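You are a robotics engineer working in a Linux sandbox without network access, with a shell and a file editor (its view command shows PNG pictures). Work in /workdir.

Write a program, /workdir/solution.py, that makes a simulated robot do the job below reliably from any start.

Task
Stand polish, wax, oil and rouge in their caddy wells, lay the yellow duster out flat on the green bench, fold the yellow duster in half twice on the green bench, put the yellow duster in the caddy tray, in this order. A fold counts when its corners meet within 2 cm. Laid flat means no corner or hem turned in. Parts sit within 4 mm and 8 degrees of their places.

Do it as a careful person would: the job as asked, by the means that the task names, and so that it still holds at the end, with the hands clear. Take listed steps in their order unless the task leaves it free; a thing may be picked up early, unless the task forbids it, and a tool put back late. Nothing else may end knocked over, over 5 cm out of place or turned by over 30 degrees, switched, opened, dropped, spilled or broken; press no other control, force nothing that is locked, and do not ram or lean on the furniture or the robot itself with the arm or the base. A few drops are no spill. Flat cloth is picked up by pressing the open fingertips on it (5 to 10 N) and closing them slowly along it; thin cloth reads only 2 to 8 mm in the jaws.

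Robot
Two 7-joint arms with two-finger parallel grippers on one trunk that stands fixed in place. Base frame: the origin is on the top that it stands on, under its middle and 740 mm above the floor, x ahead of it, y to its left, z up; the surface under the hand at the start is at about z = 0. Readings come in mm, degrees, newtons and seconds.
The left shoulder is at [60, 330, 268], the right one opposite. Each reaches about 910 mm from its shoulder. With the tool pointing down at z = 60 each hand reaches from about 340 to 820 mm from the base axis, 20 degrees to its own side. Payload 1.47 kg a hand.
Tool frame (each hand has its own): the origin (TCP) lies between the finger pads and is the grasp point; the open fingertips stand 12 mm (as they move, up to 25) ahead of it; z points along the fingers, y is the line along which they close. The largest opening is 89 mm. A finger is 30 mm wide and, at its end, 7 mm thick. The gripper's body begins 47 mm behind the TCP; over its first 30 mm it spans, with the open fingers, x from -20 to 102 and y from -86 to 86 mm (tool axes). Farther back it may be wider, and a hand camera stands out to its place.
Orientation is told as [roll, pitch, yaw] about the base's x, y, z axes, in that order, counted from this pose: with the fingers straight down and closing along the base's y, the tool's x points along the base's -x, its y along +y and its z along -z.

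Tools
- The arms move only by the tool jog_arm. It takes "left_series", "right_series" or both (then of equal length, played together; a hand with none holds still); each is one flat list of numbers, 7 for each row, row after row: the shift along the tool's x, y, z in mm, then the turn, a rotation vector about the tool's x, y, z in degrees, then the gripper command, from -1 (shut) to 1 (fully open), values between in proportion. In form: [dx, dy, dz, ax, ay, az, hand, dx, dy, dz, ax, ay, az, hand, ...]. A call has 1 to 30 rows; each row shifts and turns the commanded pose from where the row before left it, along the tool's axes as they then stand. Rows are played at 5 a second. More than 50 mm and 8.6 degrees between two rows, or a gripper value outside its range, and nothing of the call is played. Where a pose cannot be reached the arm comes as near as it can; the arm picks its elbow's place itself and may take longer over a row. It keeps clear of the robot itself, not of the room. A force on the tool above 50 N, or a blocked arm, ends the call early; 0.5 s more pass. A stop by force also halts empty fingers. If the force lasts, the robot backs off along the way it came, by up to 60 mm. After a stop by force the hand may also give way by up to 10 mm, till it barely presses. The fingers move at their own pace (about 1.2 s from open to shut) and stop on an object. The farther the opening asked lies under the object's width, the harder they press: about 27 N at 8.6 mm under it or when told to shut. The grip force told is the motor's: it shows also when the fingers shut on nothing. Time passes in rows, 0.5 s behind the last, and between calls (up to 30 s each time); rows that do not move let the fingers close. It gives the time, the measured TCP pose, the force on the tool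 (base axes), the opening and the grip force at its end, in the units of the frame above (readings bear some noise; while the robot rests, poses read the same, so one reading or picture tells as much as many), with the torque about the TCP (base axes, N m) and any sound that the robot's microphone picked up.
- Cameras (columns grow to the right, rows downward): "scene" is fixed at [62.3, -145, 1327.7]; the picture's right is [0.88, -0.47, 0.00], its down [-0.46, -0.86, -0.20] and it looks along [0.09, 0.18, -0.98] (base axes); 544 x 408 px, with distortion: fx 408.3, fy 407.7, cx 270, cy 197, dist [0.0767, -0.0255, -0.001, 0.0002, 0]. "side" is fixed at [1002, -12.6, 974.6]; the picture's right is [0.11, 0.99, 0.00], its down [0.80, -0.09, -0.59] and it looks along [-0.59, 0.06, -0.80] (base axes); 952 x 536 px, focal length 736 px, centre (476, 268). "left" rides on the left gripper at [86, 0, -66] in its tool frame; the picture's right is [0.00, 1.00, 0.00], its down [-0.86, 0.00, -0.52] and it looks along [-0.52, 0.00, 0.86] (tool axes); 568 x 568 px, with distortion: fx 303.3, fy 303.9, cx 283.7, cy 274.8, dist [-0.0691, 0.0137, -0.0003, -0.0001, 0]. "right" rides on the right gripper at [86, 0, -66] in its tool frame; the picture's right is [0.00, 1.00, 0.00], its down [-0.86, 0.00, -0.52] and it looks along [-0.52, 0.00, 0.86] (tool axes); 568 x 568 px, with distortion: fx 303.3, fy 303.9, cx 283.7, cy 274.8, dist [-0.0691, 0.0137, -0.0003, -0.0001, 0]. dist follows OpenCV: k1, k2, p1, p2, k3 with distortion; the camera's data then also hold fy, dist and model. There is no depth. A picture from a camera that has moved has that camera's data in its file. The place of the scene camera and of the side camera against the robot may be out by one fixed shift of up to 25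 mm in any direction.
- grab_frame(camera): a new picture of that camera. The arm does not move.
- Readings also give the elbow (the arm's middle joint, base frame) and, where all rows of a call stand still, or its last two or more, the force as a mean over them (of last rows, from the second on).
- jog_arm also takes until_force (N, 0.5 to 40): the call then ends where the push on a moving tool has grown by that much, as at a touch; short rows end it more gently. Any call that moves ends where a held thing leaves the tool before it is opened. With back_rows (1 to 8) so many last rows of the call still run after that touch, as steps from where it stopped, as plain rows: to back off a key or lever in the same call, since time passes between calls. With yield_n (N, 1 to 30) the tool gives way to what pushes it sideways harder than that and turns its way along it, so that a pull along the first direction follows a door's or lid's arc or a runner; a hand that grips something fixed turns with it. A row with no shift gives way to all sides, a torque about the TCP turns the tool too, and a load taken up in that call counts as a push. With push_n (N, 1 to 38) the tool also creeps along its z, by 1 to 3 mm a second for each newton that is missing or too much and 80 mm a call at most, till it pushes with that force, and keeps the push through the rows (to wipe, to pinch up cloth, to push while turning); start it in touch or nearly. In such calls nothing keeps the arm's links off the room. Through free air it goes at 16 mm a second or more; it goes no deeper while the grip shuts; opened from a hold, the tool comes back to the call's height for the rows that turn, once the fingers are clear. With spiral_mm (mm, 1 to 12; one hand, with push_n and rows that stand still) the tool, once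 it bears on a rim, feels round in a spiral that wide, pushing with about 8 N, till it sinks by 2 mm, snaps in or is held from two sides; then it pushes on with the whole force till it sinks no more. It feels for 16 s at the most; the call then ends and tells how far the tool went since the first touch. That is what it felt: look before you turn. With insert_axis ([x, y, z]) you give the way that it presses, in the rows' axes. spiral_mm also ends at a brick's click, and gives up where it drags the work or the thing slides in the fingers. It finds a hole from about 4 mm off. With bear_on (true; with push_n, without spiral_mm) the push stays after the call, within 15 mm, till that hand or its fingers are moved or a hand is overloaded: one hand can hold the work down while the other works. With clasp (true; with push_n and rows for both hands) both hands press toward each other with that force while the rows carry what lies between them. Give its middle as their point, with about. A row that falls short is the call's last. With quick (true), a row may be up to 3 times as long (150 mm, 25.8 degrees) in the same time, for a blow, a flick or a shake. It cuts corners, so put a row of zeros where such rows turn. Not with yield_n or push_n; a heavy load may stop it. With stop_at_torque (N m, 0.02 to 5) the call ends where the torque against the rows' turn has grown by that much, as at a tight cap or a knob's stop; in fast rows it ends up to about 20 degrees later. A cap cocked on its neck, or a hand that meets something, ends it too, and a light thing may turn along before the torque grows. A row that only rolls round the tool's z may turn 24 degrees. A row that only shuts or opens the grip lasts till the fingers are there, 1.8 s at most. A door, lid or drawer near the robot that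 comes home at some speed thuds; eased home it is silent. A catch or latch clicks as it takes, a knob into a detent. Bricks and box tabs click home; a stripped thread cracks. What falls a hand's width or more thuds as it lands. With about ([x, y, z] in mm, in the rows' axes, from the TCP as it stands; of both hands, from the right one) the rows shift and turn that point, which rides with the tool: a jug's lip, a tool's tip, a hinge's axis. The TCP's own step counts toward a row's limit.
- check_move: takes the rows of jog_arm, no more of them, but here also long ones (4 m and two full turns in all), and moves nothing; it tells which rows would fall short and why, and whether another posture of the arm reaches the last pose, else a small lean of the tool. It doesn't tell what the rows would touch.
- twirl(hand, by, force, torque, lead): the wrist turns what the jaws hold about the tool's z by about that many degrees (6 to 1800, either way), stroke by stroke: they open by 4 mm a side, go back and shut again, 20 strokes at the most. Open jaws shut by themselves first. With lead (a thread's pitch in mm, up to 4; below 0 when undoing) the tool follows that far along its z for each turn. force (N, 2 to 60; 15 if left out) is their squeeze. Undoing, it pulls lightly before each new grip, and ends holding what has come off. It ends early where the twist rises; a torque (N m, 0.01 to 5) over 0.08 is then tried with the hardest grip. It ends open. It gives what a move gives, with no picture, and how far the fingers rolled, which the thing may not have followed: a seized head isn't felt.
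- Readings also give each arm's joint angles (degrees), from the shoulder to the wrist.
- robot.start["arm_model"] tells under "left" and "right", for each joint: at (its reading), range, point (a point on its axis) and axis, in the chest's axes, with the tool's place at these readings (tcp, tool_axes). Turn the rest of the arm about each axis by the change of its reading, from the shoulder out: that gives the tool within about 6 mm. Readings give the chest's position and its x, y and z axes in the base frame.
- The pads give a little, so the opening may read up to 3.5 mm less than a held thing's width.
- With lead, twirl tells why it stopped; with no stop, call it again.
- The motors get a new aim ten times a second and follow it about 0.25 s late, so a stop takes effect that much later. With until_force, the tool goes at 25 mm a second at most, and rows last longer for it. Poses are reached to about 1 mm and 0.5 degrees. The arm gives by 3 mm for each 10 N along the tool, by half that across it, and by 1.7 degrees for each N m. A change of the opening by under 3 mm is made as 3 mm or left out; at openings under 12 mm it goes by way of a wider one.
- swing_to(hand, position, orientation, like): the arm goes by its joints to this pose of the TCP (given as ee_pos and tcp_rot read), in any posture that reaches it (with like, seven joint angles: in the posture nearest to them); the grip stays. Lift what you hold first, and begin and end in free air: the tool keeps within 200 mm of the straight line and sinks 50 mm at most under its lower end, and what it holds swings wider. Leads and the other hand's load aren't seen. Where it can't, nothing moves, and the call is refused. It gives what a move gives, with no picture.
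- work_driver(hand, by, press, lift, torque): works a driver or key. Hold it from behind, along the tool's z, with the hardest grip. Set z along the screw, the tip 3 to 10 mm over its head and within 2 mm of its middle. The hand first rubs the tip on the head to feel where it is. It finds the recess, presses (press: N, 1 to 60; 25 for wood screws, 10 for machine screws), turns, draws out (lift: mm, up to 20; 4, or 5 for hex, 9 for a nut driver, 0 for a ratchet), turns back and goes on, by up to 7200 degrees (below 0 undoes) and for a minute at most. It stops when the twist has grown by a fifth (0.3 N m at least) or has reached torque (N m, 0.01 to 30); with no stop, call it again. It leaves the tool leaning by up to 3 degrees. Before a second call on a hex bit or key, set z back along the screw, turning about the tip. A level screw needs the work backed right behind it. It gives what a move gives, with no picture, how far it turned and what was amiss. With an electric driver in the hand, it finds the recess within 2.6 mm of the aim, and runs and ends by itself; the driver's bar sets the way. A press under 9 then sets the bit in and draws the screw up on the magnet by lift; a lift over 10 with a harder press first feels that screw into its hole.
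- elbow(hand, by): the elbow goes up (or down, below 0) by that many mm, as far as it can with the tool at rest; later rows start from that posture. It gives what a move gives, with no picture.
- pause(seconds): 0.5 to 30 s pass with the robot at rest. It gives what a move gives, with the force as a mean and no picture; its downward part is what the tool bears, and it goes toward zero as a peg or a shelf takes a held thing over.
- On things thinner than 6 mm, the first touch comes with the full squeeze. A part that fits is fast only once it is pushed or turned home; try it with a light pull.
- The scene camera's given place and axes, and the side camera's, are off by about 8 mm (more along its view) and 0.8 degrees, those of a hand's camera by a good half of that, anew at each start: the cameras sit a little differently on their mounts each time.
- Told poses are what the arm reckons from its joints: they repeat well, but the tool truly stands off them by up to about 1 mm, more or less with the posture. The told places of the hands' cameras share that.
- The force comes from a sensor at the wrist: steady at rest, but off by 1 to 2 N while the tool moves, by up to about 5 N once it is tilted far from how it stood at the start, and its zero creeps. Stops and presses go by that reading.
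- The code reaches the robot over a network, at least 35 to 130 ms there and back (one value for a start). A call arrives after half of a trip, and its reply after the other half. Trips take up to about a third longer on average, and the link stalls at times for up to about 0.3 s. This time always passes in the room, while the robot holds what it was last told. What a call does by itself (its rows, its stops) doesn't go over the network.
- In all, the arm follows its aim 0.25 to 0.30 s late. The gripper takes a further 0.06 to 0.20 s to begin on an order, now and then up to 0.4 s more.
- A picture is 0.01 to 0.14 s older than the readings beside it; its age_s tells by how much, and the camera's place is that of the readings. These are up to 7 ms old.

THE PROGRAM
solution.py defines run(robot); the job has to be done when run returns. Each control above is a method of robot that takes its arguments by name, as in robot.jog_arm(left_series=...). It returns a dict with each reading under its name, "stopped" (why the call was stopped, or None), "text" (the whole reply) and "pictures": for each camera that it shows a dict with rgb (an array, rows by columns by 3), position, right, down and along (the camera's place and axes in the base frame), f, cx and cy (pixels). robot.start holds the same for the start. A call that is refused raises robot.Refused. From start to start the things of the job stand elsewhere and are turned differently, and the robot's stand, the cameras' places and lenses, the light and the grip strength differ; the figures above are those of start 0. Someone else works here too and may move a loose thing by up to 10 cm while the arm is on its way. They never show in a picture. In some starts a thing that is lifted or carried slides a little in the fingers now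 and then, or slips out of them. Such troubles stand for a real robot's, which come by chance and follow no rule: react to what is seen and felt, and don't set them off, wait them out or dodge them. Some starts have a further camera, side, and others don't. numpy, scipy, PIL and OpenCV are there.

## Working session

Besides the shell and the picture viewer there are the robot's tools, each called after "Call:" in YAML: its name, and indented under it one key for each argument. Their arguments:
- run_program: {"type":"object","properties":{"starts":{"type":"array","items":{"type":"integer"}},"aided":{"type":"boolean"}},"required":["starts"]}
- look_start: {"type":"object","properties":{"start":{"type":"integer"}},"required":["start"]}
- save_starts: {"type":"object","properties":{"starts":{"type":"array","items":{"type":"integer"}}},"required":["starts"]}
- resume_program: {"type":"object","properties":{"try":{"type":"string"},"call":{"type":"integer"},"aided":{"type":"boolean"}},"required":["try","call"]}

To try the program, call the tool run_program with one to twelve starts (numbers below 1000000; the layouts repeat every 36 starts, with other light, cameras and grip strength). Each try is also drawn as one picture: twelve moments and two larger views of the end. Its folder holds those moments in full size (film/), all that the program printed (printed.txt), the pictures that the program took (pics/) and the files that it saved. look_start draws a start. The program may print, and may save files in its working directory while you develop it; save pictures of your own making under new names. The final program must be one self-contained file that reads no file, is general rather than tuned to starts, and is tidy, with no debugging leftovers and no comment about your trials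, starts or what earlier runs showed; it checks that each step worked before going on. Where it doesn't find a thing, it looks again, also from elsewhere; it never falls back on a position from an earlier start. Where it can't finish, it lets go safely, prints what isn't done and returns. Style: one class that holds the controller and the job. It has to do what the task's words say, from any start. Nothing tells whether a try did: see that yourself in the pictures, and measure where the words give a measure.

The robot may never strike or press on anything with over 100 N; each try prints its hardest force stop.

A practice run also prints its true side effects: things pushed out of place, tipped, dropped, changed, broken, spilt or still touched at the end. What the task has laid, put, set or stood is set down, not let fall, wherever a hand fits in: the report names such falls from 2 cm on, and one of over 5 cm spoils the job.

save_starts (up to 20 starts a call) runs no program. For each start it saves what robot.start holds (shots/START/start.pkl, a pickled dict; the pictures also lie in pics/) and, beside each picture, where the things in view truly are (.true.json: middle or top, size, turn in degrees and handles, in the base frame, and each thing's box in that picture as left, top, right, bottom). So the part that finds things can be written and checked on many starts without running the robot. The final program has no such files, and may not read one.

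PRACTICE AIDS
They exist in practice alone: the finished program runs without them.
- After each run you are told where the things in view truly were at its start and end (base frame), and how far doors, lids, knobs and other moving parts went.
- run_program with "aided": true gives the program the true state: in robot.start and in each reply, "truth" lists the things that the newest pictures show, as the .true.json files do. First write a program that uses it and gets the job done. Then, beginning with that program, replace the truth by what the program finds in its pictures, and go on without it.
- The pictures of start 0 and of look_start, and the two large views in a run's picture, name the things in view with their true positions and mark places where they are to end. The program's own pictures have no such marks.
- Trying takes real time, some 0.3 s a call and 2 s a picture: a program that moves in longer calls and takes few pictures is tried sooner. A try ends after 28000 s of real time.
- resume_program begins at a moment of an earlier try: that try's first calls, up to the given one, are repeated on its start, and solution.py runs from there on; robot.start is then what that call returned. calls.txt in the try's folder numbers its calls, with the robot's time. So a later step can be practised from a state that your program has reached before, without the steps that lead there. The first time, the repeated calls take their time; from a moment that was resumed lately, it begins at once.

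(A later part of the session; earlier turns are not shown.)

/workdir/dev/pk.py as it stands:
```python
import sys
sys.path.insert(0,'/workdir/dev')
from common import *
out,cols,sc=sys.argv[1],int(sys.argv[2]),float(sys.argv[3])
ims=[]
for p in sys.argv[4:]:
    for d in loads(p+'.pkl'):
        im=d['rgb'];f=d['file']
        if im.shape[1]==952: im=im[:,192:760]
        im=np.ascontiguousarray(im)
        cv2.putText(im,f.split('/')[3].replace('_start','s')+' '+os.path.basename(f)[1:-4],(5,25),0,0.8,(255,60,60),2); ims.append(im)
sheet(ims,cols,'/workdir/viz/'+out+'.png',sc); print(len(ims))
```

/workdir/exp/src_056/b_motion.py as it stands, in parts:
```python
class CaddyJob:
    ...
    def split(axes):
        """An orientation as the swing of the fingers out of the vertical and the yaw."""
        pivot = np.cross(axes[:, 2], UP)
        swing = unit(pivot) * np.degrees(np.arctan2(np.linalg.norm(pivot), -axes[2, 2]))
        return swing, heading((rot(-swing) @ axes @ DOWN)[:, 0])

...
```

```bash
cd /workdir && python3 dev/pk.py n2 4 0.7 '056_start82/p239*' '056_start82/p251*' '056_start82/p260*' '056_start82/p263*' '056_start82/p267*' '056_start82/p269*' '056_start82/p270*' '056_start82/p274*'; for s in 73:280 76:305 82:292 83:222 87:260 89:281; do n=${s#*:}; grep -E "^($((n-1))|$n) " runs/056_start${s%:*}/moves.txt | cut -c1-620; echo; done
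```

```text
8
279 637.9 jog_arm stopped in row 18 (left hand): the force on the tool changed by as much as was asked; the commanded pose now lies on the row's line, as far along as the tool got ([627.7, 41.2, 5.5], [26.3, 65.5, -28.5, 74.6, 87.9, 89.8, -27.8], [327.1, 226.0, 348.0], 40.1, [0.1, 0.7, 0.2]) ([627.1, -37.2, 8.0], [21.5, 62.9, -19.7, 75.2, 81.6, 84.6, -27.7], [330.0, -241.9, 358.0], 40.1, [0.6, 0.9, -0.4])
280 639.6 jog_arm None ([657.5, 70.9, 6.2], [20.4, 70.7, -28.3, 63.9, 86.5, 92.7, -24.4], [342.0, 252.0, 321.0], 40.1, [0.2, 0.6, -0.2]) ([657.7, -67.4, 8.2], [16.2, 68.8, -19.7, 64.2, 79.9, 88.5, -24.1], [344.0, -266.1, 328.1], 40.1, [0.2, 0.5, -0.3])

304 709.6 jog_arm stopped in row 18 (left hand): the force on the tool changed by as much as was asked; the commanded pose now lies on the row's line, as far along as the tool got ([625.4, -7.5, 3.0], [24.2, 64.8, -17.9, 72.4, 83.3, 81.4, -25.4], [328.3, 226.9, 348.1], 39.7, [1.1, -0.5, 1.0]) ([627.8, -82.0, 5.7], [19.4, 63.3, -23.1, 76.1, 81.4, 89.0, -30.1], [333.9, -254.9, 357.0], 39.9, [-1.0, -1.7, 1.0])
305 711.3 jog_arm None ([655.5, 23.0, 2.5], [19.4, 70.0, -18.3, 62.6, 81.4, 84.9, -22.2], [341.1, 248.0, 322.0], 39.7, [0.7, -0.9, 0.6]) ([658.5, -111.5, 6.1], [13.9, 69.1, -22.9, 64.7, 79.9, 92.4, -26.4], [347.0, -279.9, 328.1], 39.9, [-0.9, -1.8, 0.7])

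291 656.5 jog_arm stopped in row 18 (left hand): the force on the tool changed by as much as was asked; the commanded pose now lies on the row's line, as far along as the tool got ([626.6, 3.0, 4.6], [-3.0, 64.9, 24.0, 75.5, 48.4, 60.8, -17.7], [346.0, 323.1, 349.1], 40.0, [-0.2, 0.2, 0.1]) ([370.4, -430.1, 260.1], [-16.9, -29.3, -0.8, 138.9, -0.4, 70.5, -17.5], [-34.2, -302.2, 548.9], 89.0, [-0.2, 1.2, 0.1])
292 658.1 jog_arm None ([657.2, 32.9, 5.8], [-3.8, 69.5, 22.3, 65.6, 45.4, 66.8, -14.9], [352.0, 329.0, 325.0], 40.0, [-0.3, 0.1, 0.2]) ([370.5, -430.1, 260.1], [-16.9, -29.3, -0.8, 138.9, -0.4, 70.5, -17.5], [-34.2, -302.2, 548.9], 89.0, [-0.2, 1.1, 0.0])

221 521.2 jog_arm stopped in row 18 (left hand): the force on the tool changed by as much as was asked; the commanded pose now lies on the row's line, as far along as the tool got ([625.7, 41.1, 2.6], [25.3, 65.2, -26.6, 74.9, 86.9, 88.8, -28.0], [327.9, 228.9, 348.1], 39.6, [0.0, -0.1, 1.5]) ([628.8, -35.9, 6.8], [16.2, 62.1, -11.1, 74.7, 75.3, 80.1, -26.7], [335.0, -261.2, 360.1], 40.0, [0.8, 0.2, 0.3])
222 522.8 jog_arm None ([655.7, 72.0, 1.3], [19.4, 70.7, -26.5, 64.3, 85.4, 92.0, -24.6], [343.0, 254.9, 321.0], 39.6, [-0.4, 0.0, 0.7]) ([658.4, -66.6, 6.2], [12.1, 67.7, -11.6, 64.3, 73.1, 84.1, -23.4], [346.0, -280.0, 332.1], 40.0, [0.5, 0.3, 0.3])

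259 588.1 jog_arm stopped in row 18 (right hand): the force on the tool changed by as much as was asked (hand on the other arm); the commanded pose now lies on the row's line, as far along as the tool got ([625.9, 39.7, 2.4], [27.4, 66.6, -30.3, 74.5, 90.0, 91.2, -28.3], [327.1, 221.9, 343.0], 42.9, [0.5, 0.6, 0.0]) ([626.1, -36.8, 1.7], [18.4, 62.7, -14.5, 75.3, 78.2, 81.6, -27.4], [333.1, -253.1, 357.0], 42.1, [0.8, 0.4, -1.8])
260 589.8 jog_arm None ([655.5, 69.9, 1.9], [21.5, 71.5, -30.2, 64.3, 88.6, 93.8, -25.0], [342.1, 248.0, 318.0], 40.2, [0.2, -0.2, -0.1]) ([655.9, -66.3, 1.5], [14.0, 68.2, -14.8, 65.0, 76.3, 85.4, -24.0], [345.9, -272.9, 330.1], 39.8, [-0.1, 0.0, -2.3])

280 682.7 jog_arm stopped in row 18 (right hand): the force on the tool changed by as much as was asked; the commanded pose now lies on the row's line, as far along as the tool got ([627.0, 45.7, 4.2], [27.9, 66.7, -32.1, 75.1, 91.1, 92.4, -28.6], [326.1, 220.2, 342.9], 40.3, [0.0, -0.4, 0.5]) ([626.2, -28.1, 4.9], [15.0, 61.6, -7.9, 75.6, 73.9, 77.5, -26.4], [334.9, -264.0, 362.1], 40.0, [-0.2, 0.1, -0.9])
281 684.4 jog_arm None ([657.8, 75.3, 4.6], [21.6, 71.8, -31.8, 64.2, 89.8, 95.0, -25.1], [342.1, 248.2, 316.9], 39.6, [-0.1, -0.5, 0.5]) ([657.1, -56.8, 4.6], [11.2, 67.7, -8.4, 64.5, 71.5, 82.1, -22.5], [347.0, -280.9, 331.0], 40.0, [-0.5, 0.4, -0.7])
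```

View /workdir/viz/n2.png

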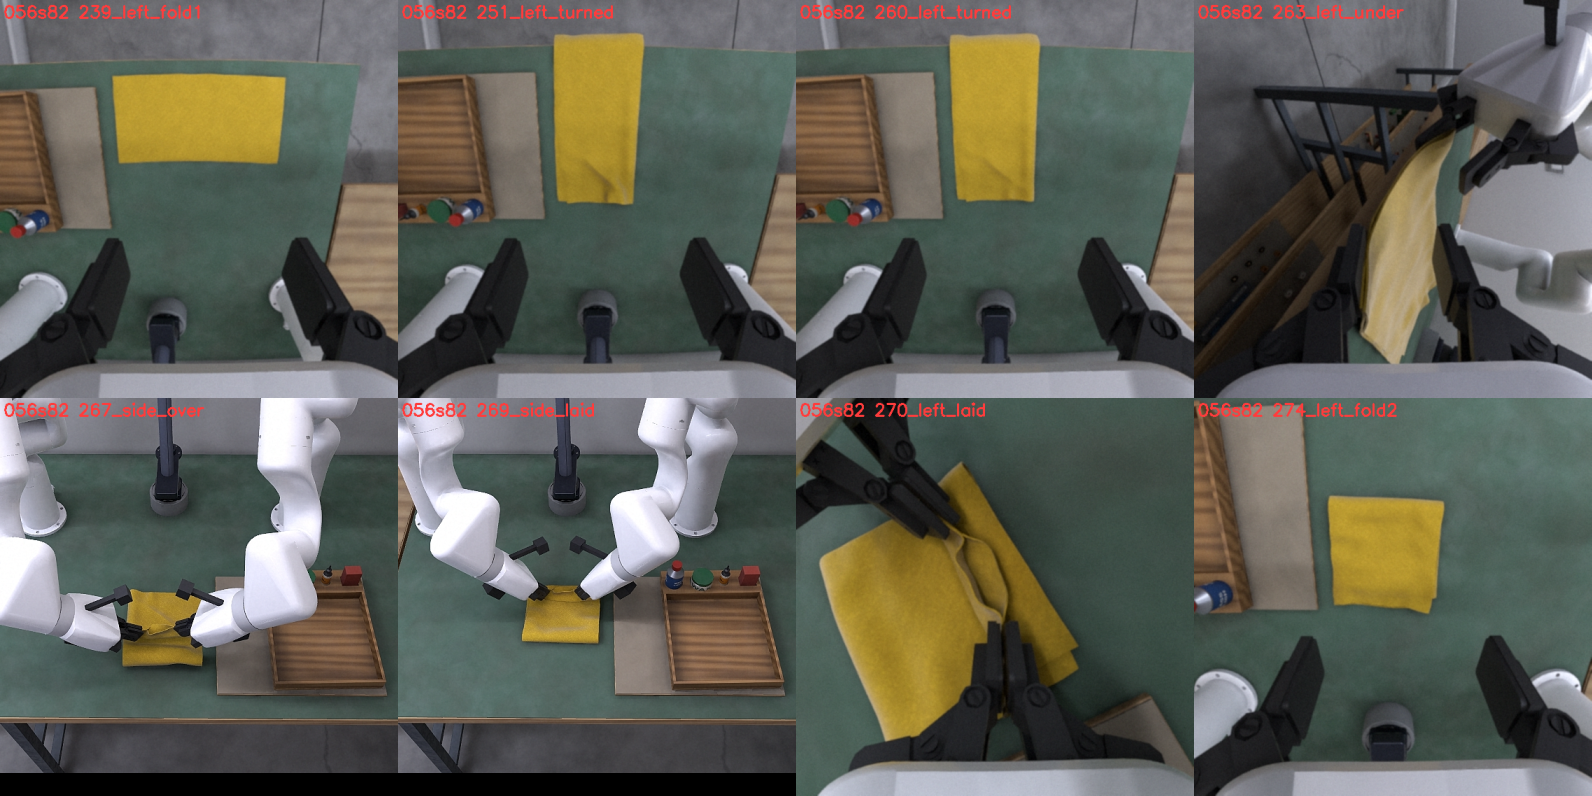

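```bash
cd /workdir && cat > dev/mv.py <<'E'
import sys,re,ast
run,a,b=sys.argv[1],int(sys.argv[2]),int(sys.argv[3])
for l in open(f"/workdir/runs/{run}/moves.txt"):
    n=int(l.split()[0])
    if a<=n<=b:
        i=l.index("([");h=l[:i];t=ast.literal_eval("("+l[i:].strip().replace(") (","), (")+")")
        print(h[:70].ljust(70),*["| %s o%.0f F%s"%([round(v) for v in x[0]],x[3],[round(v,1) for v in x[4]]) for x in t])
E
python3 dev/mv.py 056_start82 240 251; echo; python3 dev/mv.py 056_start88 255 266; echo; python3 dev/mv.py 056_start89 335 348; echo GOOD;  python3 dev/mv.py 056_start83 298 310; echo;  python3 dev/mv.py 056_start91 244 254; echo;  python3 dev/mv.py 056_start87 246 257
```

```text
240 549.1 jog_arm None                                                 | [484, 37, 131] o80 F[-0.1, 0.2, 0.0] | [484, -175, 128] o80 F[0.4, 1.0, 0.2]
241 550.0 elbow None                                                   | [484, 36, 131] o80 F[-0.1, 0.1, 0.2] | [484, -175, 128] o80 F[0.6, 0.9, 0.2]
242 551.2 jog_arm None                                                 | [484, 35, 48] o80 F[-0.2, 0.0, 0.2] | [483, -175, 48] o80 F[0.3, 0.7, 0.0]
243 553.3 jog_arm None                                                 | [484, 36, 20] o80 F[-0.1, 0.1, 0.2] | [483, -174, 20] o80 F[0.3, 0.4, -0.3]
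244 555.1 jog_arm None                                                 | [485, 34, 17] o81 F[-0.9, 0.9, 6.4] | [484, -174, 18] o81 F[-1.7, 0.2, 8.0]
245 561.8 jog_arm None                                                 | [335, -22, 17] o81 F[-0.5, -1.4, 6.3] | [547, -20, 17] o81 F[-0.5, -1.2, 6.4]
246 563.0 jog_arm None                                                 | [342, 0, 17] o81 F[-0.4, -1.6, 6.3] | [553, 1, 17] o81 F[-1.0, -1.1, 6.5]
247 564.1 jog_arm stopped in row 2 (left hand): the held thing left th | [343, -1, 52] o77 F[1.4, -1.5, 3.2] | [553, 2, 49] o80 F[1.4, 1.4, 2.3]
248 565.2 jog_arm None                                                 | [340, 2, 87] o80 F[-0.1, 0.2, 0.0] | [552, 1, 88] o80 F[-0.1, 1.0, 0.0]
249 567.6 jog_arm None                                                 | [341, 2, 200] o80 F[-0.2, 0.1, -0.1] | [479, -301, 200] o80 F[0.6, 1.1, 0.3]
250 569.2 jog_arm None                                                 | [373, 0, 359] o88 F[-0.1, 0.3, 0.0] | [370, -430, 260] o89 F[0.0, 0.8, 0.1]

255 555.8 jog_arm None                                                 | [484, 37, 130] o80 F[-0.3, -0.4, -0.8] | [485, -172, 129] o80 F[0.0, -0.1, -0.3]
256 556.7 elbow None                                                   | [484, 38, 130] o80 F[-0.3, -0.4, -0.6] | [485, -172, 129] o80 F[0.0, -0.1, -0.3]
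257 558.0 jog_arm None                                                 | [484, 39, 48] o80 F[-0.5, -0.6, -0.7] | [485, -173, 48] o80 F[0.1, 0.0, -0.1]
258 560.2 jog_arm None                                                 | [486, 37, 21] o80 F[-0.6, -0.4, -0.4] | [484, -171, 21] o80 F[-0.1, 0.1, -0.1]
259 561.4 jog_arm None                                                 | [487, 37, 18] o81 F[-0.7, 0.8, 5.3] | [485, -171, 18] o81 F[-1.5, -0.5, 5.5]
260 568.0 jog_arm None                                                 | [336, -18, 17] o81 F[0.2, -2.4, 5.7] | [547, -18, 17] o81 F[-1.5, -2.0, 6.4]
261 569.2 jog_arm None                                                 | [343, 2, 17] o81 F[-0.8, -2.0, 5.6] | [553, 3, 17] o81 F[-0.6, -1.6, 4.9]
262 570.2 jog_arm stopped in row 2 (right hand): the held thing left t | [344, 2, 52] o80 F[1.2, -1.3, 2.5] | [553, 6, 51] o80 F[-0.2, 1.3, 3.4]
263 571.0 jog_arm None                                                 | [342, 4, 86] o80 F[-0.2, -0.7, -0.3] | [551, 4, 87] o80 F[-0.7, -0.2, -0.6]
264 573.6 jog_arm None                                                 | [341, 5, 200] o80 F[-0.5, -0.1, -0.6] | [481, -299, 200] o80 F[0.2, 0.1, -0.3]
265 576.0 jog_arm None                                                 | [373, 4, 358] o89 F[0.1, -0.5, -0.8] | [372, -429, 260] o89 F[-0.1, 0.4, -0.3]

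335 822.4 jog_arm None                                                 | [483, 36, 130] o80 F[0.0, -0.4, 0.3] | [486, -174, 130] o80 F[0.2, 0.3, -0.4]
336 823.5 elbow None                                                   | [483, 36, 130] o80 F[0.0, -0.2, 0.4] | [486, -174, 130] o80 F[0.2, 0.0, -0.5]
337 824.5 elbow None                                                   | [483, 36, 130] o80 F[0.0, -0.2, 0.4] | [486, -174, 130] o80 F[0.2, 0.2, -0.5]
338 825.8 jog_arm None                                                 | [484, 36, 48] o80 F[0.4, 0.1, 0.2] | [485, -174, 48] o80 F[0.3, 0.4, -0.6]
339 828.1 jog_arm None                                                 | [483, 35, 20] o80 F[-0.1, -0.4, 0.3] | [485, -173, 21] o80 F[-0.1, 0.2, -0.4]
340 829.5 jog_arm None                                                 | [484, 35, 17] o81 F[-1.2, 0.6, 5.4] | [486, -174, 17] o81 F[-1.9, 0.0, 6.7]
341 836.2 jog_arm None                                                 | [332, -27, 17] o81 F[0.3, -2.2, 5.4] | [543, -26, 16] o81 F[-1.3, -1.6, 5.4]
342 837.7 jog_arm None                                                 | [342, 2, 17] o82 F[-0.3, -2.2, 7.0] | [552, 3, 16] o81 F[-0.9, -2.0, 5.9]
343 838.9 jog_arm stopped in row 2 (left hand): the held thing left th | [343, 2, 50] o80 F[1.0, -0.7, 2.1] | [552, 7, 51] o80 F[1.1, 1.5, 3.1]
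344 839.9 jog_arm None                                                 | [340, 3, 88] o80 F[-0.2, -0.8, 0.0] | [550, 4, 86] o80 F[0.1, 0.4, -0.6]
345 843.2 jog_arm None                                                 | [341, 2, 200] o80 F[0.1, -0.6, 0.3] | [481, -298, 200] o80 F[0.1, 0.4, -0.7]
346 845.1 jog_arm None                                                 | [370, 4, 359] o89 F[-0.1, -0.6, 0.1] | [369, -430, 260] o89 F[0.1, 0.2, -0.7]
347 846.3 elbow None                                                   | [370, 4, 358] o89 F[0.3, -0.4, 0.2] | [370, -430, 260] o89 F[0.2, 0.2, -0.8]
GOOD
298 711.8 jog_arm None                                                 | [486, 36, 130] o80 F[-0.4, -0.1, 0.0] | [486, -172, 130] o80 F[0.3, -0.6, 0.7]
299 712.7 elbow None                                                   | [486, 37, 130] o80 F[-0.4, -0.2, 0.0] | [486, -172, 130] o80 F[0.4, -0.6, 0.1]
300 714.7 jog_arm None                                                 | [486, 37, 48] o80 F[-0.2, 0.0, 0.0] | [486, -173, 48] o80 F[0.3, -0.5, 0.4]
301 717.0 jog_arm None                                                 | [486, 37, 20] o80 F[-0.3, -0.3, 0.1] | [486, -173, 20] o80 F[0.2, -0.5, 0.2]
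302 718.2 jog_arm None                                                 | [487, 37, 17] o82 F[-2.0, 1.1, 6.7] | [487, -172, 18] o81 F[-1.6, -1.1, 7.2]
303 724.9 jog_arm None                                                 | [337, -19, 17] o81 F[-1.2, -2.1, 6.8] | [548, -18, 18] o81 F[-0.3, -2.4, 6.7]
304 726.1 jog_arm None                                                 | [343, 3, 17] o81 F[-0.3, -1.8, 5.6] | [554, 4, 18] o81 F[0.1, -1.8, 6.0]
305 727.2 jog_arm stopped in row 2 (left hand): the held thing left th | [345, 2, 52] o80 F[1.0, -0.2, 1.8] | [556, 7, 54] o80 F[2.3, 0.1, 4.3]
306 728.0 jog_arm None                                                 | [343, 4, 87] o80 F[-0.2, 0.0, -0.3] | [553, 5, 84] o80 F[0.0, -0.5, -0.3]
307 731.2 jog_arm None                                                 | [342, 4, 200] o80 F[-0.3, -0.1, -0.2] | [481, -299, 201] o80 F[0.5, -0.2, 0.1]
308 732.8 jog_arm None                                                 | [374, 4, 359] o89 F[-0.5, 0.1, -0.4] | [369, -430, 259] o89 F[-0.2, -0.5, -0.5]
309 733.8 elbow None                                                   | [374, 4, 359] o89 F[-0.5, 0.0, -0.1] | [370, -430, 260] o89 F[0.2, -0.5, 0.0]

244 546.4 jog_arm None                                                 | [488, 35, 130] o80 F[-0.7, 0.3, -0.3] | [489, -174, 129] o80 F[-0.8, -0.5, -0.6]
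245 547.7 jog_arm None                                                 | [487, 37, 48] o80 F[-0.8, 0.1, -0.5] | [490, -175, 47] o80 F[-0.4, -0.4, -0.2]
246 549.7 jog_arm None                                                 | [487, 36, 20] o80 F[-1.0, 0.1, -0.5] | [489, -174, 21] o80 F[-0.3, -0.4, -0.2]
247 551.0 jog_arm None                                                 | [489, 35, 18] o81 F[-2.4, 1.2, 6.0] | [490, -174, 17] o81 F[-1.7, -0.9, 6.7]
248 557.7 jog_arm None                                                 | [336, -28, 18] o81 F[-1.0, -1.8, 6.2] | [546, -25, 17] o81 F[-1.0, -2.4, 6.0]
249 559.1 jog_arm None                                                 | [345, 2, 18] o81 F[-1.1, -1.8, 6.0] | [555, 3, 17] o81 F[-0.3, -2.5, 5.9]
250 560.3 jog_arm stopped in row 2 (left hand): the held thing left th | [346, 2, 54] o80 F[-1.3, -0.1, 0.1] | [558, 8, 59] o80 F[0.6, 0.5, 2.6]
251 561.2 jog_arm None                                                 | [344, 3, 87] o80 F[-0.8, -0.1, -0.6] | [554, 5, 83] o80 F[-0.9, -0.6, -0.8]
252 564.4 jog_arm None                                                 | [344, 3, 201] o80 F[-0.9, 0.2, -0.5] | [480, -299, 200] o80 F[-0.5, -0.2, -0.3]
253 567.0 jog_arm None                                                 | [375, 4, 358] o89 F[-0.8, 0.2, -0.3] | [370, -430, 260] o89 F[-0.3, -0.3, -0.5]

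246 556.2 jog_arm None                                                 | [482, 37, 130] o80 F[0.4, 0.0, -0.1] | [484, -174, 128] o80 F[-0.2, -0.1, -0.4]
247 557.2 elbow None                                                   | [482, 37, 130] o80 F[0.4, 0.1, -0.2] | [485, -174, 128] o80 F[-0.4, 0.0, -0.4]
248 558.6 jog_arm None                                                 | [482, 36, 48] o80 F[0.4, 0.1, 0.0] | [484, -174, 48] o80 F[-0.1, 0.3, -0.6]
249 560.7 jog_arm None                                                 | [482, 36, 21] o80 F[0.5, -0.1, -0.1] | [484, -174, 21] o80 F[-0.2, -0.1, -0.3]
250 561.9 jog_arm None                                                 | [483, 35, 17] o81 F[-0.6, 1.0, 6.1] | [485, -173, 18] o81 F[-1.8, -1.2, 7.3]
251 568.6 jog_arm None                                                 | [334, -27, 17] o81 F[-0.5, -1.9, 6.6] | [545, -26, 18] o81 F[-0.7, -1.6, 6.1]
252 570.1 jog_arm None                                                 | [343, 1, 17] o81 F[0.2, -2.0, 6.4] | [554, 2, 18] o81 F[-0.7, -2.2, 5.5]
253 571.2 jog_arm stopped in row 2 (right hand): the held thing left t | [345, 1, 54] o80 F[1.4, -0.3, 2.0] | [554, 6, 55] o80 F[1.8, 1.3, 3.4]
254 572.1 jog_arm None                                                 | [341, 3, 86] o80 F[0.3, 0.1, -0.5] | [552, 4, 84] o80 F[0.1, 0.2, -1.3]
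255 574.6 jog_arm None                                                 | [342, 4, 200] o80 F[0.2, 0.0, -0.2] | [480, -300, 201] o80 F[-0.4, 0.1, -0.6]
256 576.4 jog_arm None                                                 | [373, 4, 359] o89 F[0.2, -0.1, -0.2] | [370, -430, 260] o89 F[-0.6, 0.1, -1.0]
```

```bash
cd /workdir && cat > dev/f2tab.py <<'E'
import glob,re,ast,numpy as np,sys
rows=[]
for f in sorted(glob.glob('/workdir/runs/*/log.txt')):
    if int(f.split('/')[-2][:3])<int(sys.argv[1]): continue
    cur=None;cl=None
    for l in open(f):
        m=re.search(r'(snap|TRUE) (\w+) (\[\[.*\]\]) ([\d.]+)',l)
        if ' F2 ' in l: cur=dict(v=l.split(' F2 ')[1].strip(),run=f.split('/')[-2],clamped=cl)
        if m:
            c=np.array(ast.literal_eval(m[3]),float)
            if m[2]=='clamped': cl=c
            if cur is not None and m[2] in('over','laid','fold2'):
                cur[m[2]]=c;cur['top']=m[4]
                if m[2]=='fold2': rows.append(cur);cur=None
for r in rows:
    c=r['clamped']
    if c is None: continue
    o=np.argsort(c[:,0]);n,f=o[:2],o[2:]
    g=lambda k,i:r[k][i].mean(0) if k in r else np.full(3,np.nan)
    F=r['fold2']
    print(r['run'],r['v'].ljust(34),'near mis %2.0f far mis %2.0f'%(np.linalg.norm(np.subtract(*c[n])),np.linalg.norm(np.subtract(*c[f]))),'drag over %3.0f laid %3.0f end %3.0f'%tuple(g('clamped',n)[0]-g(k,n)[0] for k in('over','laid','fold2')),
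      'flop %3.0f'%(g('laid',f)[0]-g('fold2',f)[0]),'off',np.round(g('fold2',f)-g('fold2',n)).astype(int),'max %.0f'%np.linalg.norm(F-F[:,None],axis=2).max(),'top',r['top'])
E
python3 dev/f2tab.py 25
```

```text
049_start13 [105, 8, 5, 14]                    near mis  4 far mis  4 drag over   0 laid   0 end   8 flop  32 off [-1  0 14] max 21 top 29.0
050_start13 [18, 20, 6, 17]                    near mis  4 far mis  4 drag over   0 laid   0 end   0 flop  32 off [ 3  0 10] max 13 top 28.0
051_start13 [[35, 60], 20, 5, 17]              near mis  3 far mis  5 drag over   0 laid   4 end   4 flop  32 off [8 0 5] max 13 top 18.0
052_start13 [[60, 80], 20, 5, 17]              near mis  3 far mis  3 drag over   0 laid   1 end   1 flop  30 off [5 4 6] max 12 top 18.0
053_start13 [[50, 70], 16, 5, 17]              near mis  3 far mis  4 drag over   0 laid   2 end   2 flop  32 off [2 0 6] max 9 top 17.0
054_start72 [[50, 70], 12, [2, 5], 17]         near mis  4 far mis 53 drag over   0 laid   3 end   4 flop  18 off [ 88 -53  14] max 216 top 31.0
054_start74 [[50, 70], 12, [2, 5], 17]         near mis  4 far mis 25 drag over  13 laid  20 end  20 flop  36 off [ 18 -10   8] max 36 top 20.0
054_start77 [[50, 70], 12, [2, 5], 17]         near mis 32 far mis 26 drag over   4 laid   8 end   8 flop  26 off [ 2 10 22] max 38 top 29.0
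054_start86 [[50, 70], 12, [2, 5], 17]         near mis  2 far mis  4 drag over   0 laid  12 end  12 flop  38 off [ 2 -2  6] max 9 top 17.0
055_start13 [[50, 70], 12, [2, 5], 17]         near mis  3 far mis  2 drag over  13 laid  16 end  16 flop  34 off [6 5 6] max 12 top 19.0
056_start76 [[50, 70], 12, [2, 5], 17]         near mis 19 far mis  2 drag over   8 laid  32 end  32 flop  42 off [12 -5  4] max 26 top 27.0
056_start82 [[50, 70], 12, [2, 5], 17]         near mis 20 far mis  3 drag over   0 laid  16 end  17 flop  60 off [-16  10   1] max 24 top 21.0
056_start83 [[50, 70], 12, [2, 5], 17]         near mis  2 far mis  4 drag over  10 laid  14 end  14 flop  34 off [6 4 3] max 9 top 19.0
056_start84 [[50, 70], 12, [2, 5], 17]         near mis  6 far mis  4 drag over   0 laid   8 end   9 flop  32 off [ 0 -6 18] max 27 top 26.0
056_start88 [[50, 70], 12, [2, 5], 17]         near mis 19 far mis  7 drag over  14 laid  32 end  34 flop  30 off [20 -6  2] max 28 top 34.0
056_start90 [[50, 70], 12, [2, 5], 17]         near mis 17 far mis  1 drag over  10 laid  24 end  24 flop  30 off [21 -4 11] max 26 top 33.0
056_start91 [[50, 70], 12, [2, 5], 17]         near mis  9 far mis  4 drag over   9 laid  20 end  20 flop  34 off [9 6 4] max 18 top 18.0
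```

```bash
cd /workdir && python3 dev/pk.py n2 4 0.7 '056_start84/p356*' '056_start84/p360*' '056_start84/p373*' '056_start84/p378*' '056_start83/p321*' '056_start83/p324*' '056_start91/p264*' '056_start91/p268*' '056_start90/p240*' '056_start90/p252*' '056_start76/p347*' '056_start76/p360*'; grep -n "def roughness" -A22 src/c_vision.py; grep -n "def quadrangle" -A25 src/c_vision.py; grep -n "def outline" -A25 src/c_vision.py
```

```text
12
129:    def roughness(self, view, ring, height, margin=4, corner=None):
130-        """The deepest shading within the outline, or near one corner, in per cent: pleats and curls show by it."""
131-        low, high = ring.min(0) - 12, ring.max(0) + 12
132-        xs, ys = map(np.arange, low, high)
133-        light = np.log(self.plan_view(view, xs, ys, height)[..., :2].sum(-1) + 1)
134-        inside = cv2.fillPoly(np.zeros_like(light), [np.rint((ring - low)[:, ::-1]).astype(np.int32)], 1)
135-        inside = cv2.erode(inside, np.ones((2 * margin + 1,) * 2, np.uint8))
136-        fine, coarse = (cv2.GaussianBlur(light * inside, (0, 0), blur) / (cv2.GaussianBlur(inside, (0, 0), blur) + 1e-6) for blur in (1.5, 8))
137-        if corner is not None:
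138-            inside *= np.hypot(xs[:, None] - corner[0], ys - corner[1]) < 62
139-        return 100 * np.sort(np.abs(fine - coarse) * inside, None)[-30]
140-
141-    def bench_edges(self, view):
142-        """Where the bare bench ends: x of its far edge and y of the board's edge."""
143-        xs, ys = np.arange(280, 720), np.arange(-250, 260)
144-        colours = self.plan_view(view, xs, ys, 0)
145-        green = np.sign(colours[..., 1] - 1.22 * colours[..., 0]) * (self.yellowness(colours) < 0.3)
146-        return (xs[0] + np.median(np.argmax(np.cumsum(green[:, :300], 0), 0)),
147-                ys[0] + np.median(np.argmax(np.cumsum(green[:240], 1), 1)))
148-
149-    def hem_to_brink(self, view, y):
150-        """How far the scene camera sees the duster reach back from the bench's edge near y; 0 if it is hidden."""
151-        colours = self.plan_view(view, self.scene_brink - np.arange(440, 0, -1), np.arange(y - 50, y + 50), 0)
109:    def quadrangle(ring):
110-        """The four corners, anticlockwise, at which the outline's sides meet, and how far it strays."""
111-        box = cv2.boxPoints(cv2.minAreaRect(ring.astype(np.float32))).astype(float)
112-        marks = np.sort([np.argmin(np.linalg.norm(ring - corner, axis=1)) for corner in box])
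113-        sides = [np.roll(ring, -a, 0)[:(b - a) % len(ring)] for a, b in zip(marks, np.roll(marks, -1))]
114-        if min(map(len, sides)) < 40:
115-            return box, np.inf, np.inf
116-        corners, blunt = [], 0.0
117-        for before, after in zip(sides[-1:] + sides[:-1], sides):
118-            parts = before[-34:-6], after[6:34]
119-            normals = [np.linalg.svd(part - part.mean(0))[2][1] for part in parts]
120-            if abs(normals[0] @ normals[1]) > 0.7:
121-                return box, np.inf, np.inf
122-            corners.append(np.linalg.solve(normals, [n @ part.mean(0) for n, part in zip(normals, parts)]))
123-            blunt = max(blunt, np.linalg.norm(ring - corners[-1], axis=1).min())
124-        corners = np.array(corners)
125-        wavy = max(np.abs((side - a) @ across(unit(b - a))).max()
126-                   for side, a, b in zip(sides, corners, np.roll(corners, -1, 0)))
127-        return corners, blunt, wavy
128-
129-    def roughness(self, view, ring, height, margin=4, corner=None):
130-        """The deepest shading within the outline, or near one corner, in per cent: pleats and curls show by it."""
131-        low, high = ring.min(0) - 12, ring.max(0) + 12
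132-        xs, ys = map(np.arange, low, high)
133-        light = np.log(self.plan_view(view, xs, ys, height)[..., :2].sum(-1) + 1)
134-        inside = cv2.fillPoly(np.zeros_like(light), [np.rint((ring - low)[:, ::-1]).astype(np.int32)], 1)
62:    def outline(self, view, height=1.5):
63-        """The duster's outline, anticlockwise in steps of 2 mm, or None."""
64-        xs, ys = np.arange(*MAP_X), np.arange(*MAP_Y)
65-        yellow = self.yellowness(self.plan_view(view, xs, ys, height))
66-        if np.sum(yellow > 0.45) < 2000:
67-            return None
68-        level = np.median(yellow[yellow > 0.45])
69-        core = cv2.morphologyEx((yellow > 0.8 * level).astype(np.uint8), cv2.MORPH_OPEN, np.ones((5, 5), np.uint8))
70-        near = cv2.dilate(core, np.ones((21, 21), np.uint8)) > 0
71-        ground = np.median(np.r_[yellow[near & (core == 0)], 0])
72-        mask = (near & (yellow > (level + max(ground, 0.07)) / 2)).astype(np.uint8)
73-        mask = cv2.morphologyEx(mask, cv2.MORPH_OPEN, np.ones((3, 3), np.uint8))
74-        mask = cv2.morphologyEx(mask, cv2.MORPH_CLOSE, np.ones((5, 5), np.uint8))
75-        contours = cv2.findContours(mask, cv2.RETR_EXTERNAL, cv2.CHAIN_APPROX_NONE)[0]
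76-        if not contours or max(map(cv2.contourArea, contours)) < 2000:
77-            return None
78-        ring = max(contours, key=cv2.contourArea)[:, 0, ::-1] + np.array([xs[0], ys[0]], float)
79-        if cv2.contourArea(ring.astype(np.float32), True) < 0:
80-            ring = ring[::-1]
81-        ring = np.mean([np.roll(ring, shift, 0) for shift in range(-2, 3)], 0)
82-        run = np.r_[0, np.cumsum(np.linalg.norm(np.roll(ring, -1, 0) - ring, axis=1))]
83-        return np.column_stack([np.interp(np.arange(0, run[-1], 2.0), run[:-1], ring[:, k]) for k in (0, 1)])
84-
85-    @staticmethod
86-    def bends(ring, span):
87-        """Inner angle at each point of the outline, between the points so many steps away."""
```

View /workdir/viz/n2.png

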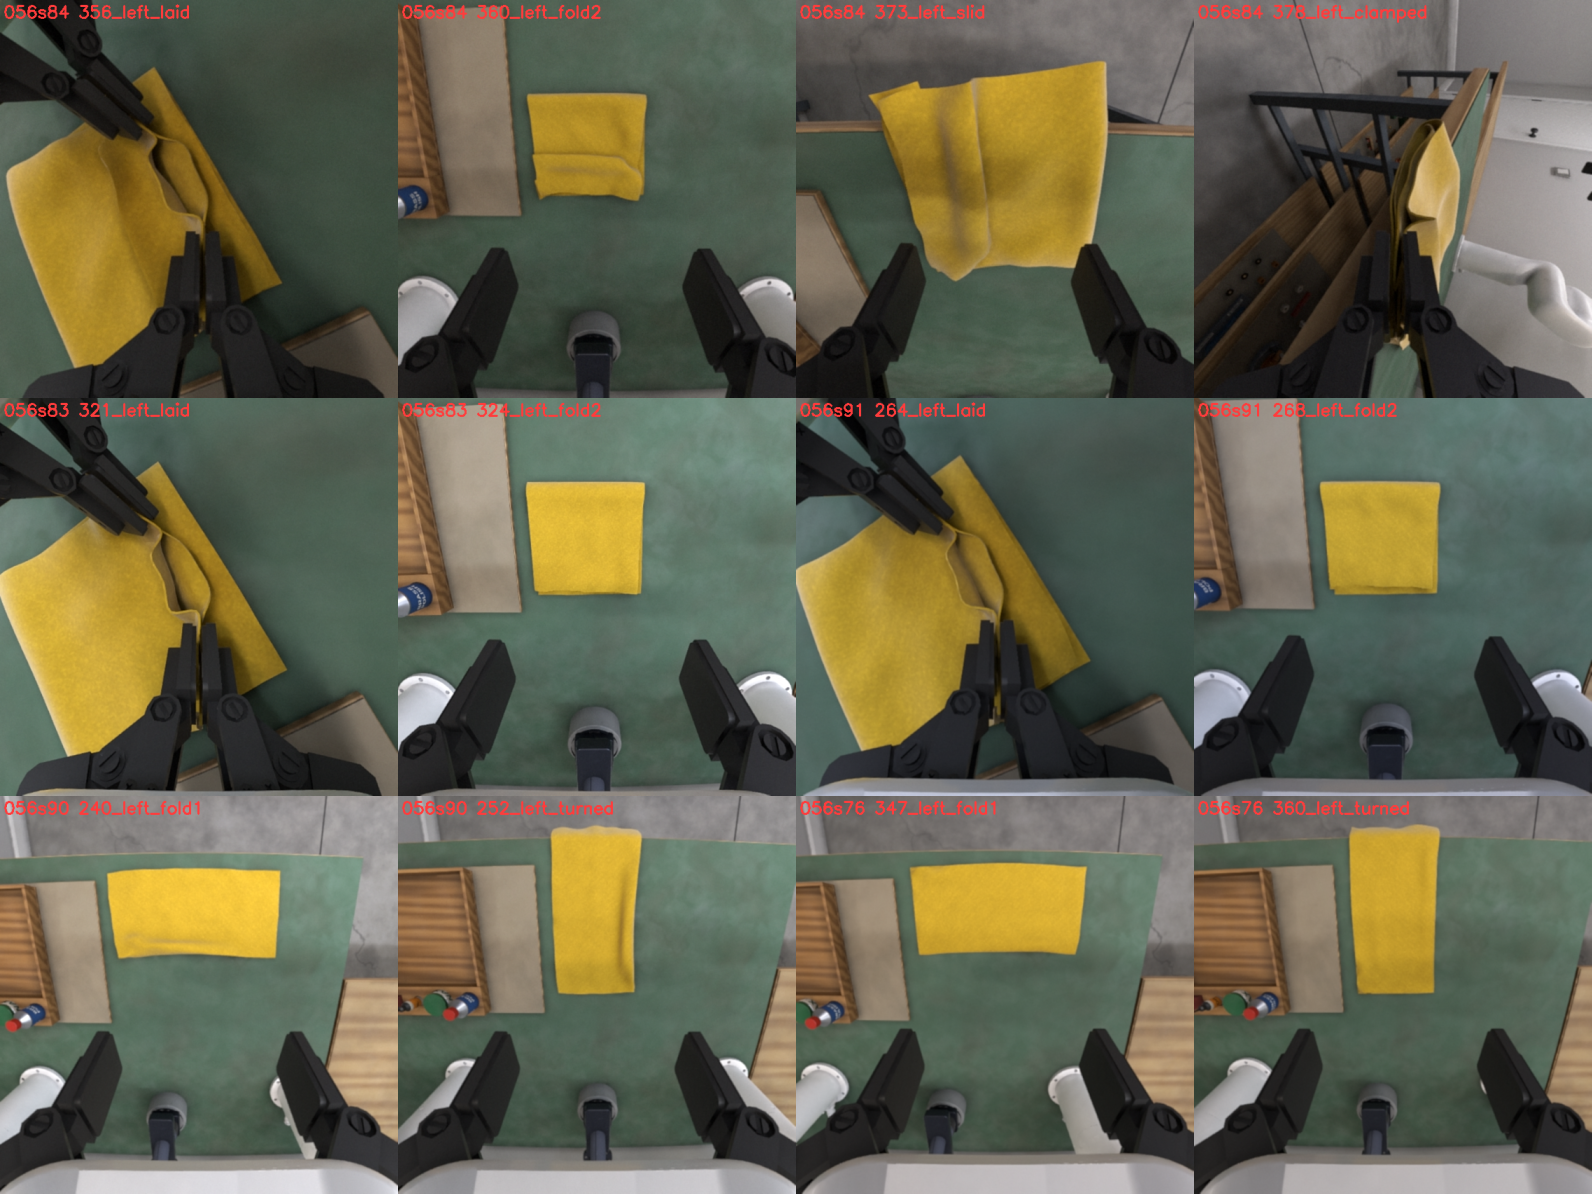

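```bash
cd /workdir && cat dev/chk.py; cat dev/common.py | head -40; cat dev/load_sol.py; sed -n 1,61p src/c_vision.py
```

```text
import sys; sys.path[:0]=['/workdir/dev']
from load_sol import *
import re
ns=build('a_head','b_motion','c_vision','c2_parts','d_parts','e_cloth'); first=int(sys.argv[1]); R={1:[],2:[]}
for f in sorted(glob.glob('/workdir/runs/0[2-9]?_start*/p*_left_*.pkl')):
    m=re.search(r'\d_left_(fold1|fold2|stowed)\.pkl',f)
    if not m or int(f.split('/')[3][:3])<first: continue
    d=load(f); folds=1 if m[1]=='fold1' else 2; floor=14*(m[1]=='stowed')
    if 'yellow duster' not in d['T']: continue
    j=job(ns); j.mount=np.array(d['mount']); d['opening']=88; d=j.develop(d); ring=j.outline(d,floor+4*folds)
    if ring is None: continue
    c=np.array(d['T']['yellow duster']['own_corners']); D=np.sort(np.linalg.norm(c-c[:,None],axis=2),None)
    err=D[7] if folds==1 else D[-1]
    j.ring_at=lambda *a:(d,ring); log=[]; j.note=lambda *a:log.append(a)
    loose=(45,-45) if folds==1 else [ns['heading'](np.median(c[:,:2],0)-ring.mean(0))]
    try: j.check_fold(None,folds,loose,floor)
    except ns['Hitch']: pass
    a=log[0]; R[folds].append((err,j.untidy,f.split('/')[3]+f.split('/')[4][:4]+m[1][0],a[3].round(0),round(a[5],1),round(a[7],1),round(float(a[9]),1)))
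for k in R:
    print('fold',k,'good',sum(r[0]<=16 for r in R[k]),'bad',sum(r[0]>20 for r in R[k]))
    for r in sorted(R[k],key=lambda r:r[0]):
        if (r[0]<=20 and r[1]>-1.5) or (r[0]>16 and r[1]<2): print('  %.0f %.1f'%r[:2],*r[2:])
import pickle, json, glob, os, numpy as np, cv2
from PIL import Image
def start(i): return pickle.load(open(f'/workdir/shots/{i}/start.pkl','rb'))
def truth(i):
    T={}
    for f in glob.glob(f'/workdir/shots/{i}/pics/*.true.json'):
        for t in json.load(open(f))['things']: T[t['name']]=t
    return T
def sheet(ims,cols,path,scale=1.0):
    ims=[cv2.resize(i,None,fx=scale,fy=scale,interpolation=cv2.INTER_AREA if scale<1 else cv2.INTER_CUBIC) for i in ims]
    h=max(i.shape[0] for i in ims); w=max(i.shape[1] for i in ims)
    rows=(len(ims)+cols-1)//cols
    S=np.zeros((rows*h,cols*w,3),np.uint8)
    for k,i in enumerate(ims):
        if i.ndim==2: i=np.dstack([i]*3)
        S[k//cols*h:k//cols*h+i.shape[0],k%cols*w:k%cols*w+i.shape[1]]=i
    Image.fromarray(S).save(path)
from scipy.spatial.transform import Rotation
DOWN=np.diag([-1.,1,-1])
def rot(v): return Rotation.from_rotvec(np.asarray(v,float),degrees=True).as_matrix()
def project(p,P):
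    C=np.array([p['right'],p['down'],p['along']]); q=(P-p['position'])@C.T
    x=q[...,0]/q[...,2];y=q[...,1]/q[...,2]
    d=p.get('dist'); 
    if d is None: d=[0]*5
    r=x*x+y*y;k=1+r*(d[0]+r*(d[1]+r*d[4]))
    u=x*k+2*d[2]*x*y+d[3]*(r+2*x*x);v=y*k+d[2]*(r+2*y*y)+2*d[3]*x*y
    return np.stack([p['f']*u+p['cx'],p.get('fy',p['f'])*v+p['cy']],-1)
def ortho(p,x0,x1,y0,y1,z,res=1.0):
    X,Y=np.meshgrid(np.arange(x0,x1,res),np.arange(y0,y1,res),indexing='ij')
    uv=project(p,np.stack([X,Y,X*0+z],-1)).astype(np.float32)
    return cv2.remap(p['rgb'],uv[...,0],uv[...,1],cv2.INTER_CUBIC)
def load(f):
    d=pickle.load(open(f,'rb')); d['rgb']=cv2.imdecode(np.frombuffer(d['rgb'],np.uint8),1)[...,::-1].copy(); d['file']=f
    d['T']={t['name']:t for t in d['truth'] or []}
    return d
def loads(pat): return [load(f) for f in sorted(glob.glob('/workdir/runs/'+pat))]
import sys; sys.path[:0]=['/workdir/dev']
from common import *
def build(*parts):
    ns={'__name__':'sol'}
    exec(compile(''.join(open('/workdir/src/%s.py'%p).read() for p in parts),'sol','exec'),ns); return ns
class FakeRobot:
    start=start(0)
    class Refused(Exception): pass
def view(d):
    d['image']=cv2.GaussianBlur(d['rgb'].astype(np.float32),(0,0),0.7); return d
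def job(ns):
    j=ns['CaddyJob'](FakeRobot); j.note=lambda *a:None; j.mark=lambda *a:None; return j
    # ---------------------------------------------------------------- pictures

    def picture(self, camera="left"):
        view = self.call("grab_frame", camera=camera)["pictures"][camera]
        return self.develop(dict(view, opening=self.opening("left")), camera)

    def develop(self, view, camera="left"):
        """The view with its colours evened out by those of the bench, and sorted into paints."""
        image = cv2.GaussianBlur(view["rgb"].astype(np.float32), (0, 0), 0.7)
        view = dict(view, image=image)
        if camera not in self.balance:
            colours = self.plan_view(view, np.arange(100, 590, 5), np.arange(-390, 600, 5), 0).reshape(-1, 3)
            colours = colours[colours[:, 1] > 20]
            redness = colours[:, 0] / colours[:, 1]
            self.balance[camera] = (BENCH_COLOUR / np.median(colours[redness < 1.15 * np.percentile(redness, 12)], 0)).astype(np.float32)
        image *= self.balance[camera]
        return dict(view, **{f"paint {k}": share for k, share in enumerate(self.paints(image[:FINGER_ROW]))})

    def camera(self, view, mount=None):
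        mount = self.mount if mount is None else mount
        axes = np.column_stack([view["right"], view["down"], view["along"]])
        return view["position"] + axes @ mount[:3], axes @ rot(mount[3:])

    def project(self, view, points, mount=None):
        eye, axes = self.camera(view, mount)
        local = (points - eye) @ axes
        x, y = (np.clip(local[..., k] / np.maximum(local[..., 2], 1), -1.6, 1.6) for k in (0, 1))
        k1, k2, p1, p2, k3 = view.get("dist", [0] * 5)
        r = x * x + y * y
        gain = 1 + r * (k1 + r * (k2 + r * k3))
        column = view["f"] * (x * gain + 2 * p1 * x * y + p2 * (r + 2 * x * x)) + view["cx"]
        row = view.get("fy", view["f"]) * (y * gain + p1 * (r + 2 * y * y) + 2 * p2 * x * y) + view["cy"]
        return np.stack([column, row], -1)

    @staticmethod
    def sample(image, pixels):
        pixels = pixels.astype(np.float32)
        return cv2.remap(image, pixels[..., 0], pixels[..., 1], cv2.INTER_LINEAR)

    @staticmethod
    def in_sight(view, pixels):
        """Which pixels lie in the picture and off the fingers."""
        rows, columns = view["image"].shape[:2]
        between = (np.abs(pixels[:, 0] - view["cx"]) < 1.4 * view["opening"] + 25) & (pixels[:, 1] < rows - 45)
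        return np.all(pixels > 5, 1) & (pixels[:, 0] < columns - 6) & ((pixels[:, 1] < FINGER_ROW) | between)

    def colours_at(self, view, places, height, layer="image"):
        points = np.concatenate([places, np.full(places.shape[:-1] + (1,), height)], -1)
        return self.sample(view[layer], self.project(view, points))

    def plan_view(self, view, xs, ys, height, layer="image"):
        """The picture laid onto a level plane; rows follow xs and columns ys."""
        return self.colours_at(view, np.stack(np.meshgrid(xs, ys, indexing="ij"), -1), height, layer)

    # ---------------------------------------------------------------- seeing the duster

    @staticmethod
    def yellowness(colours):
        red, green, blue = np.moveaxis(colours, -1, 0)
        return (np.minimum(red, 1.1 * green) - blue - 1.2 * np.maximum(red - 1.3 * green, 0)) / (colours.max(-1) + 12)
```

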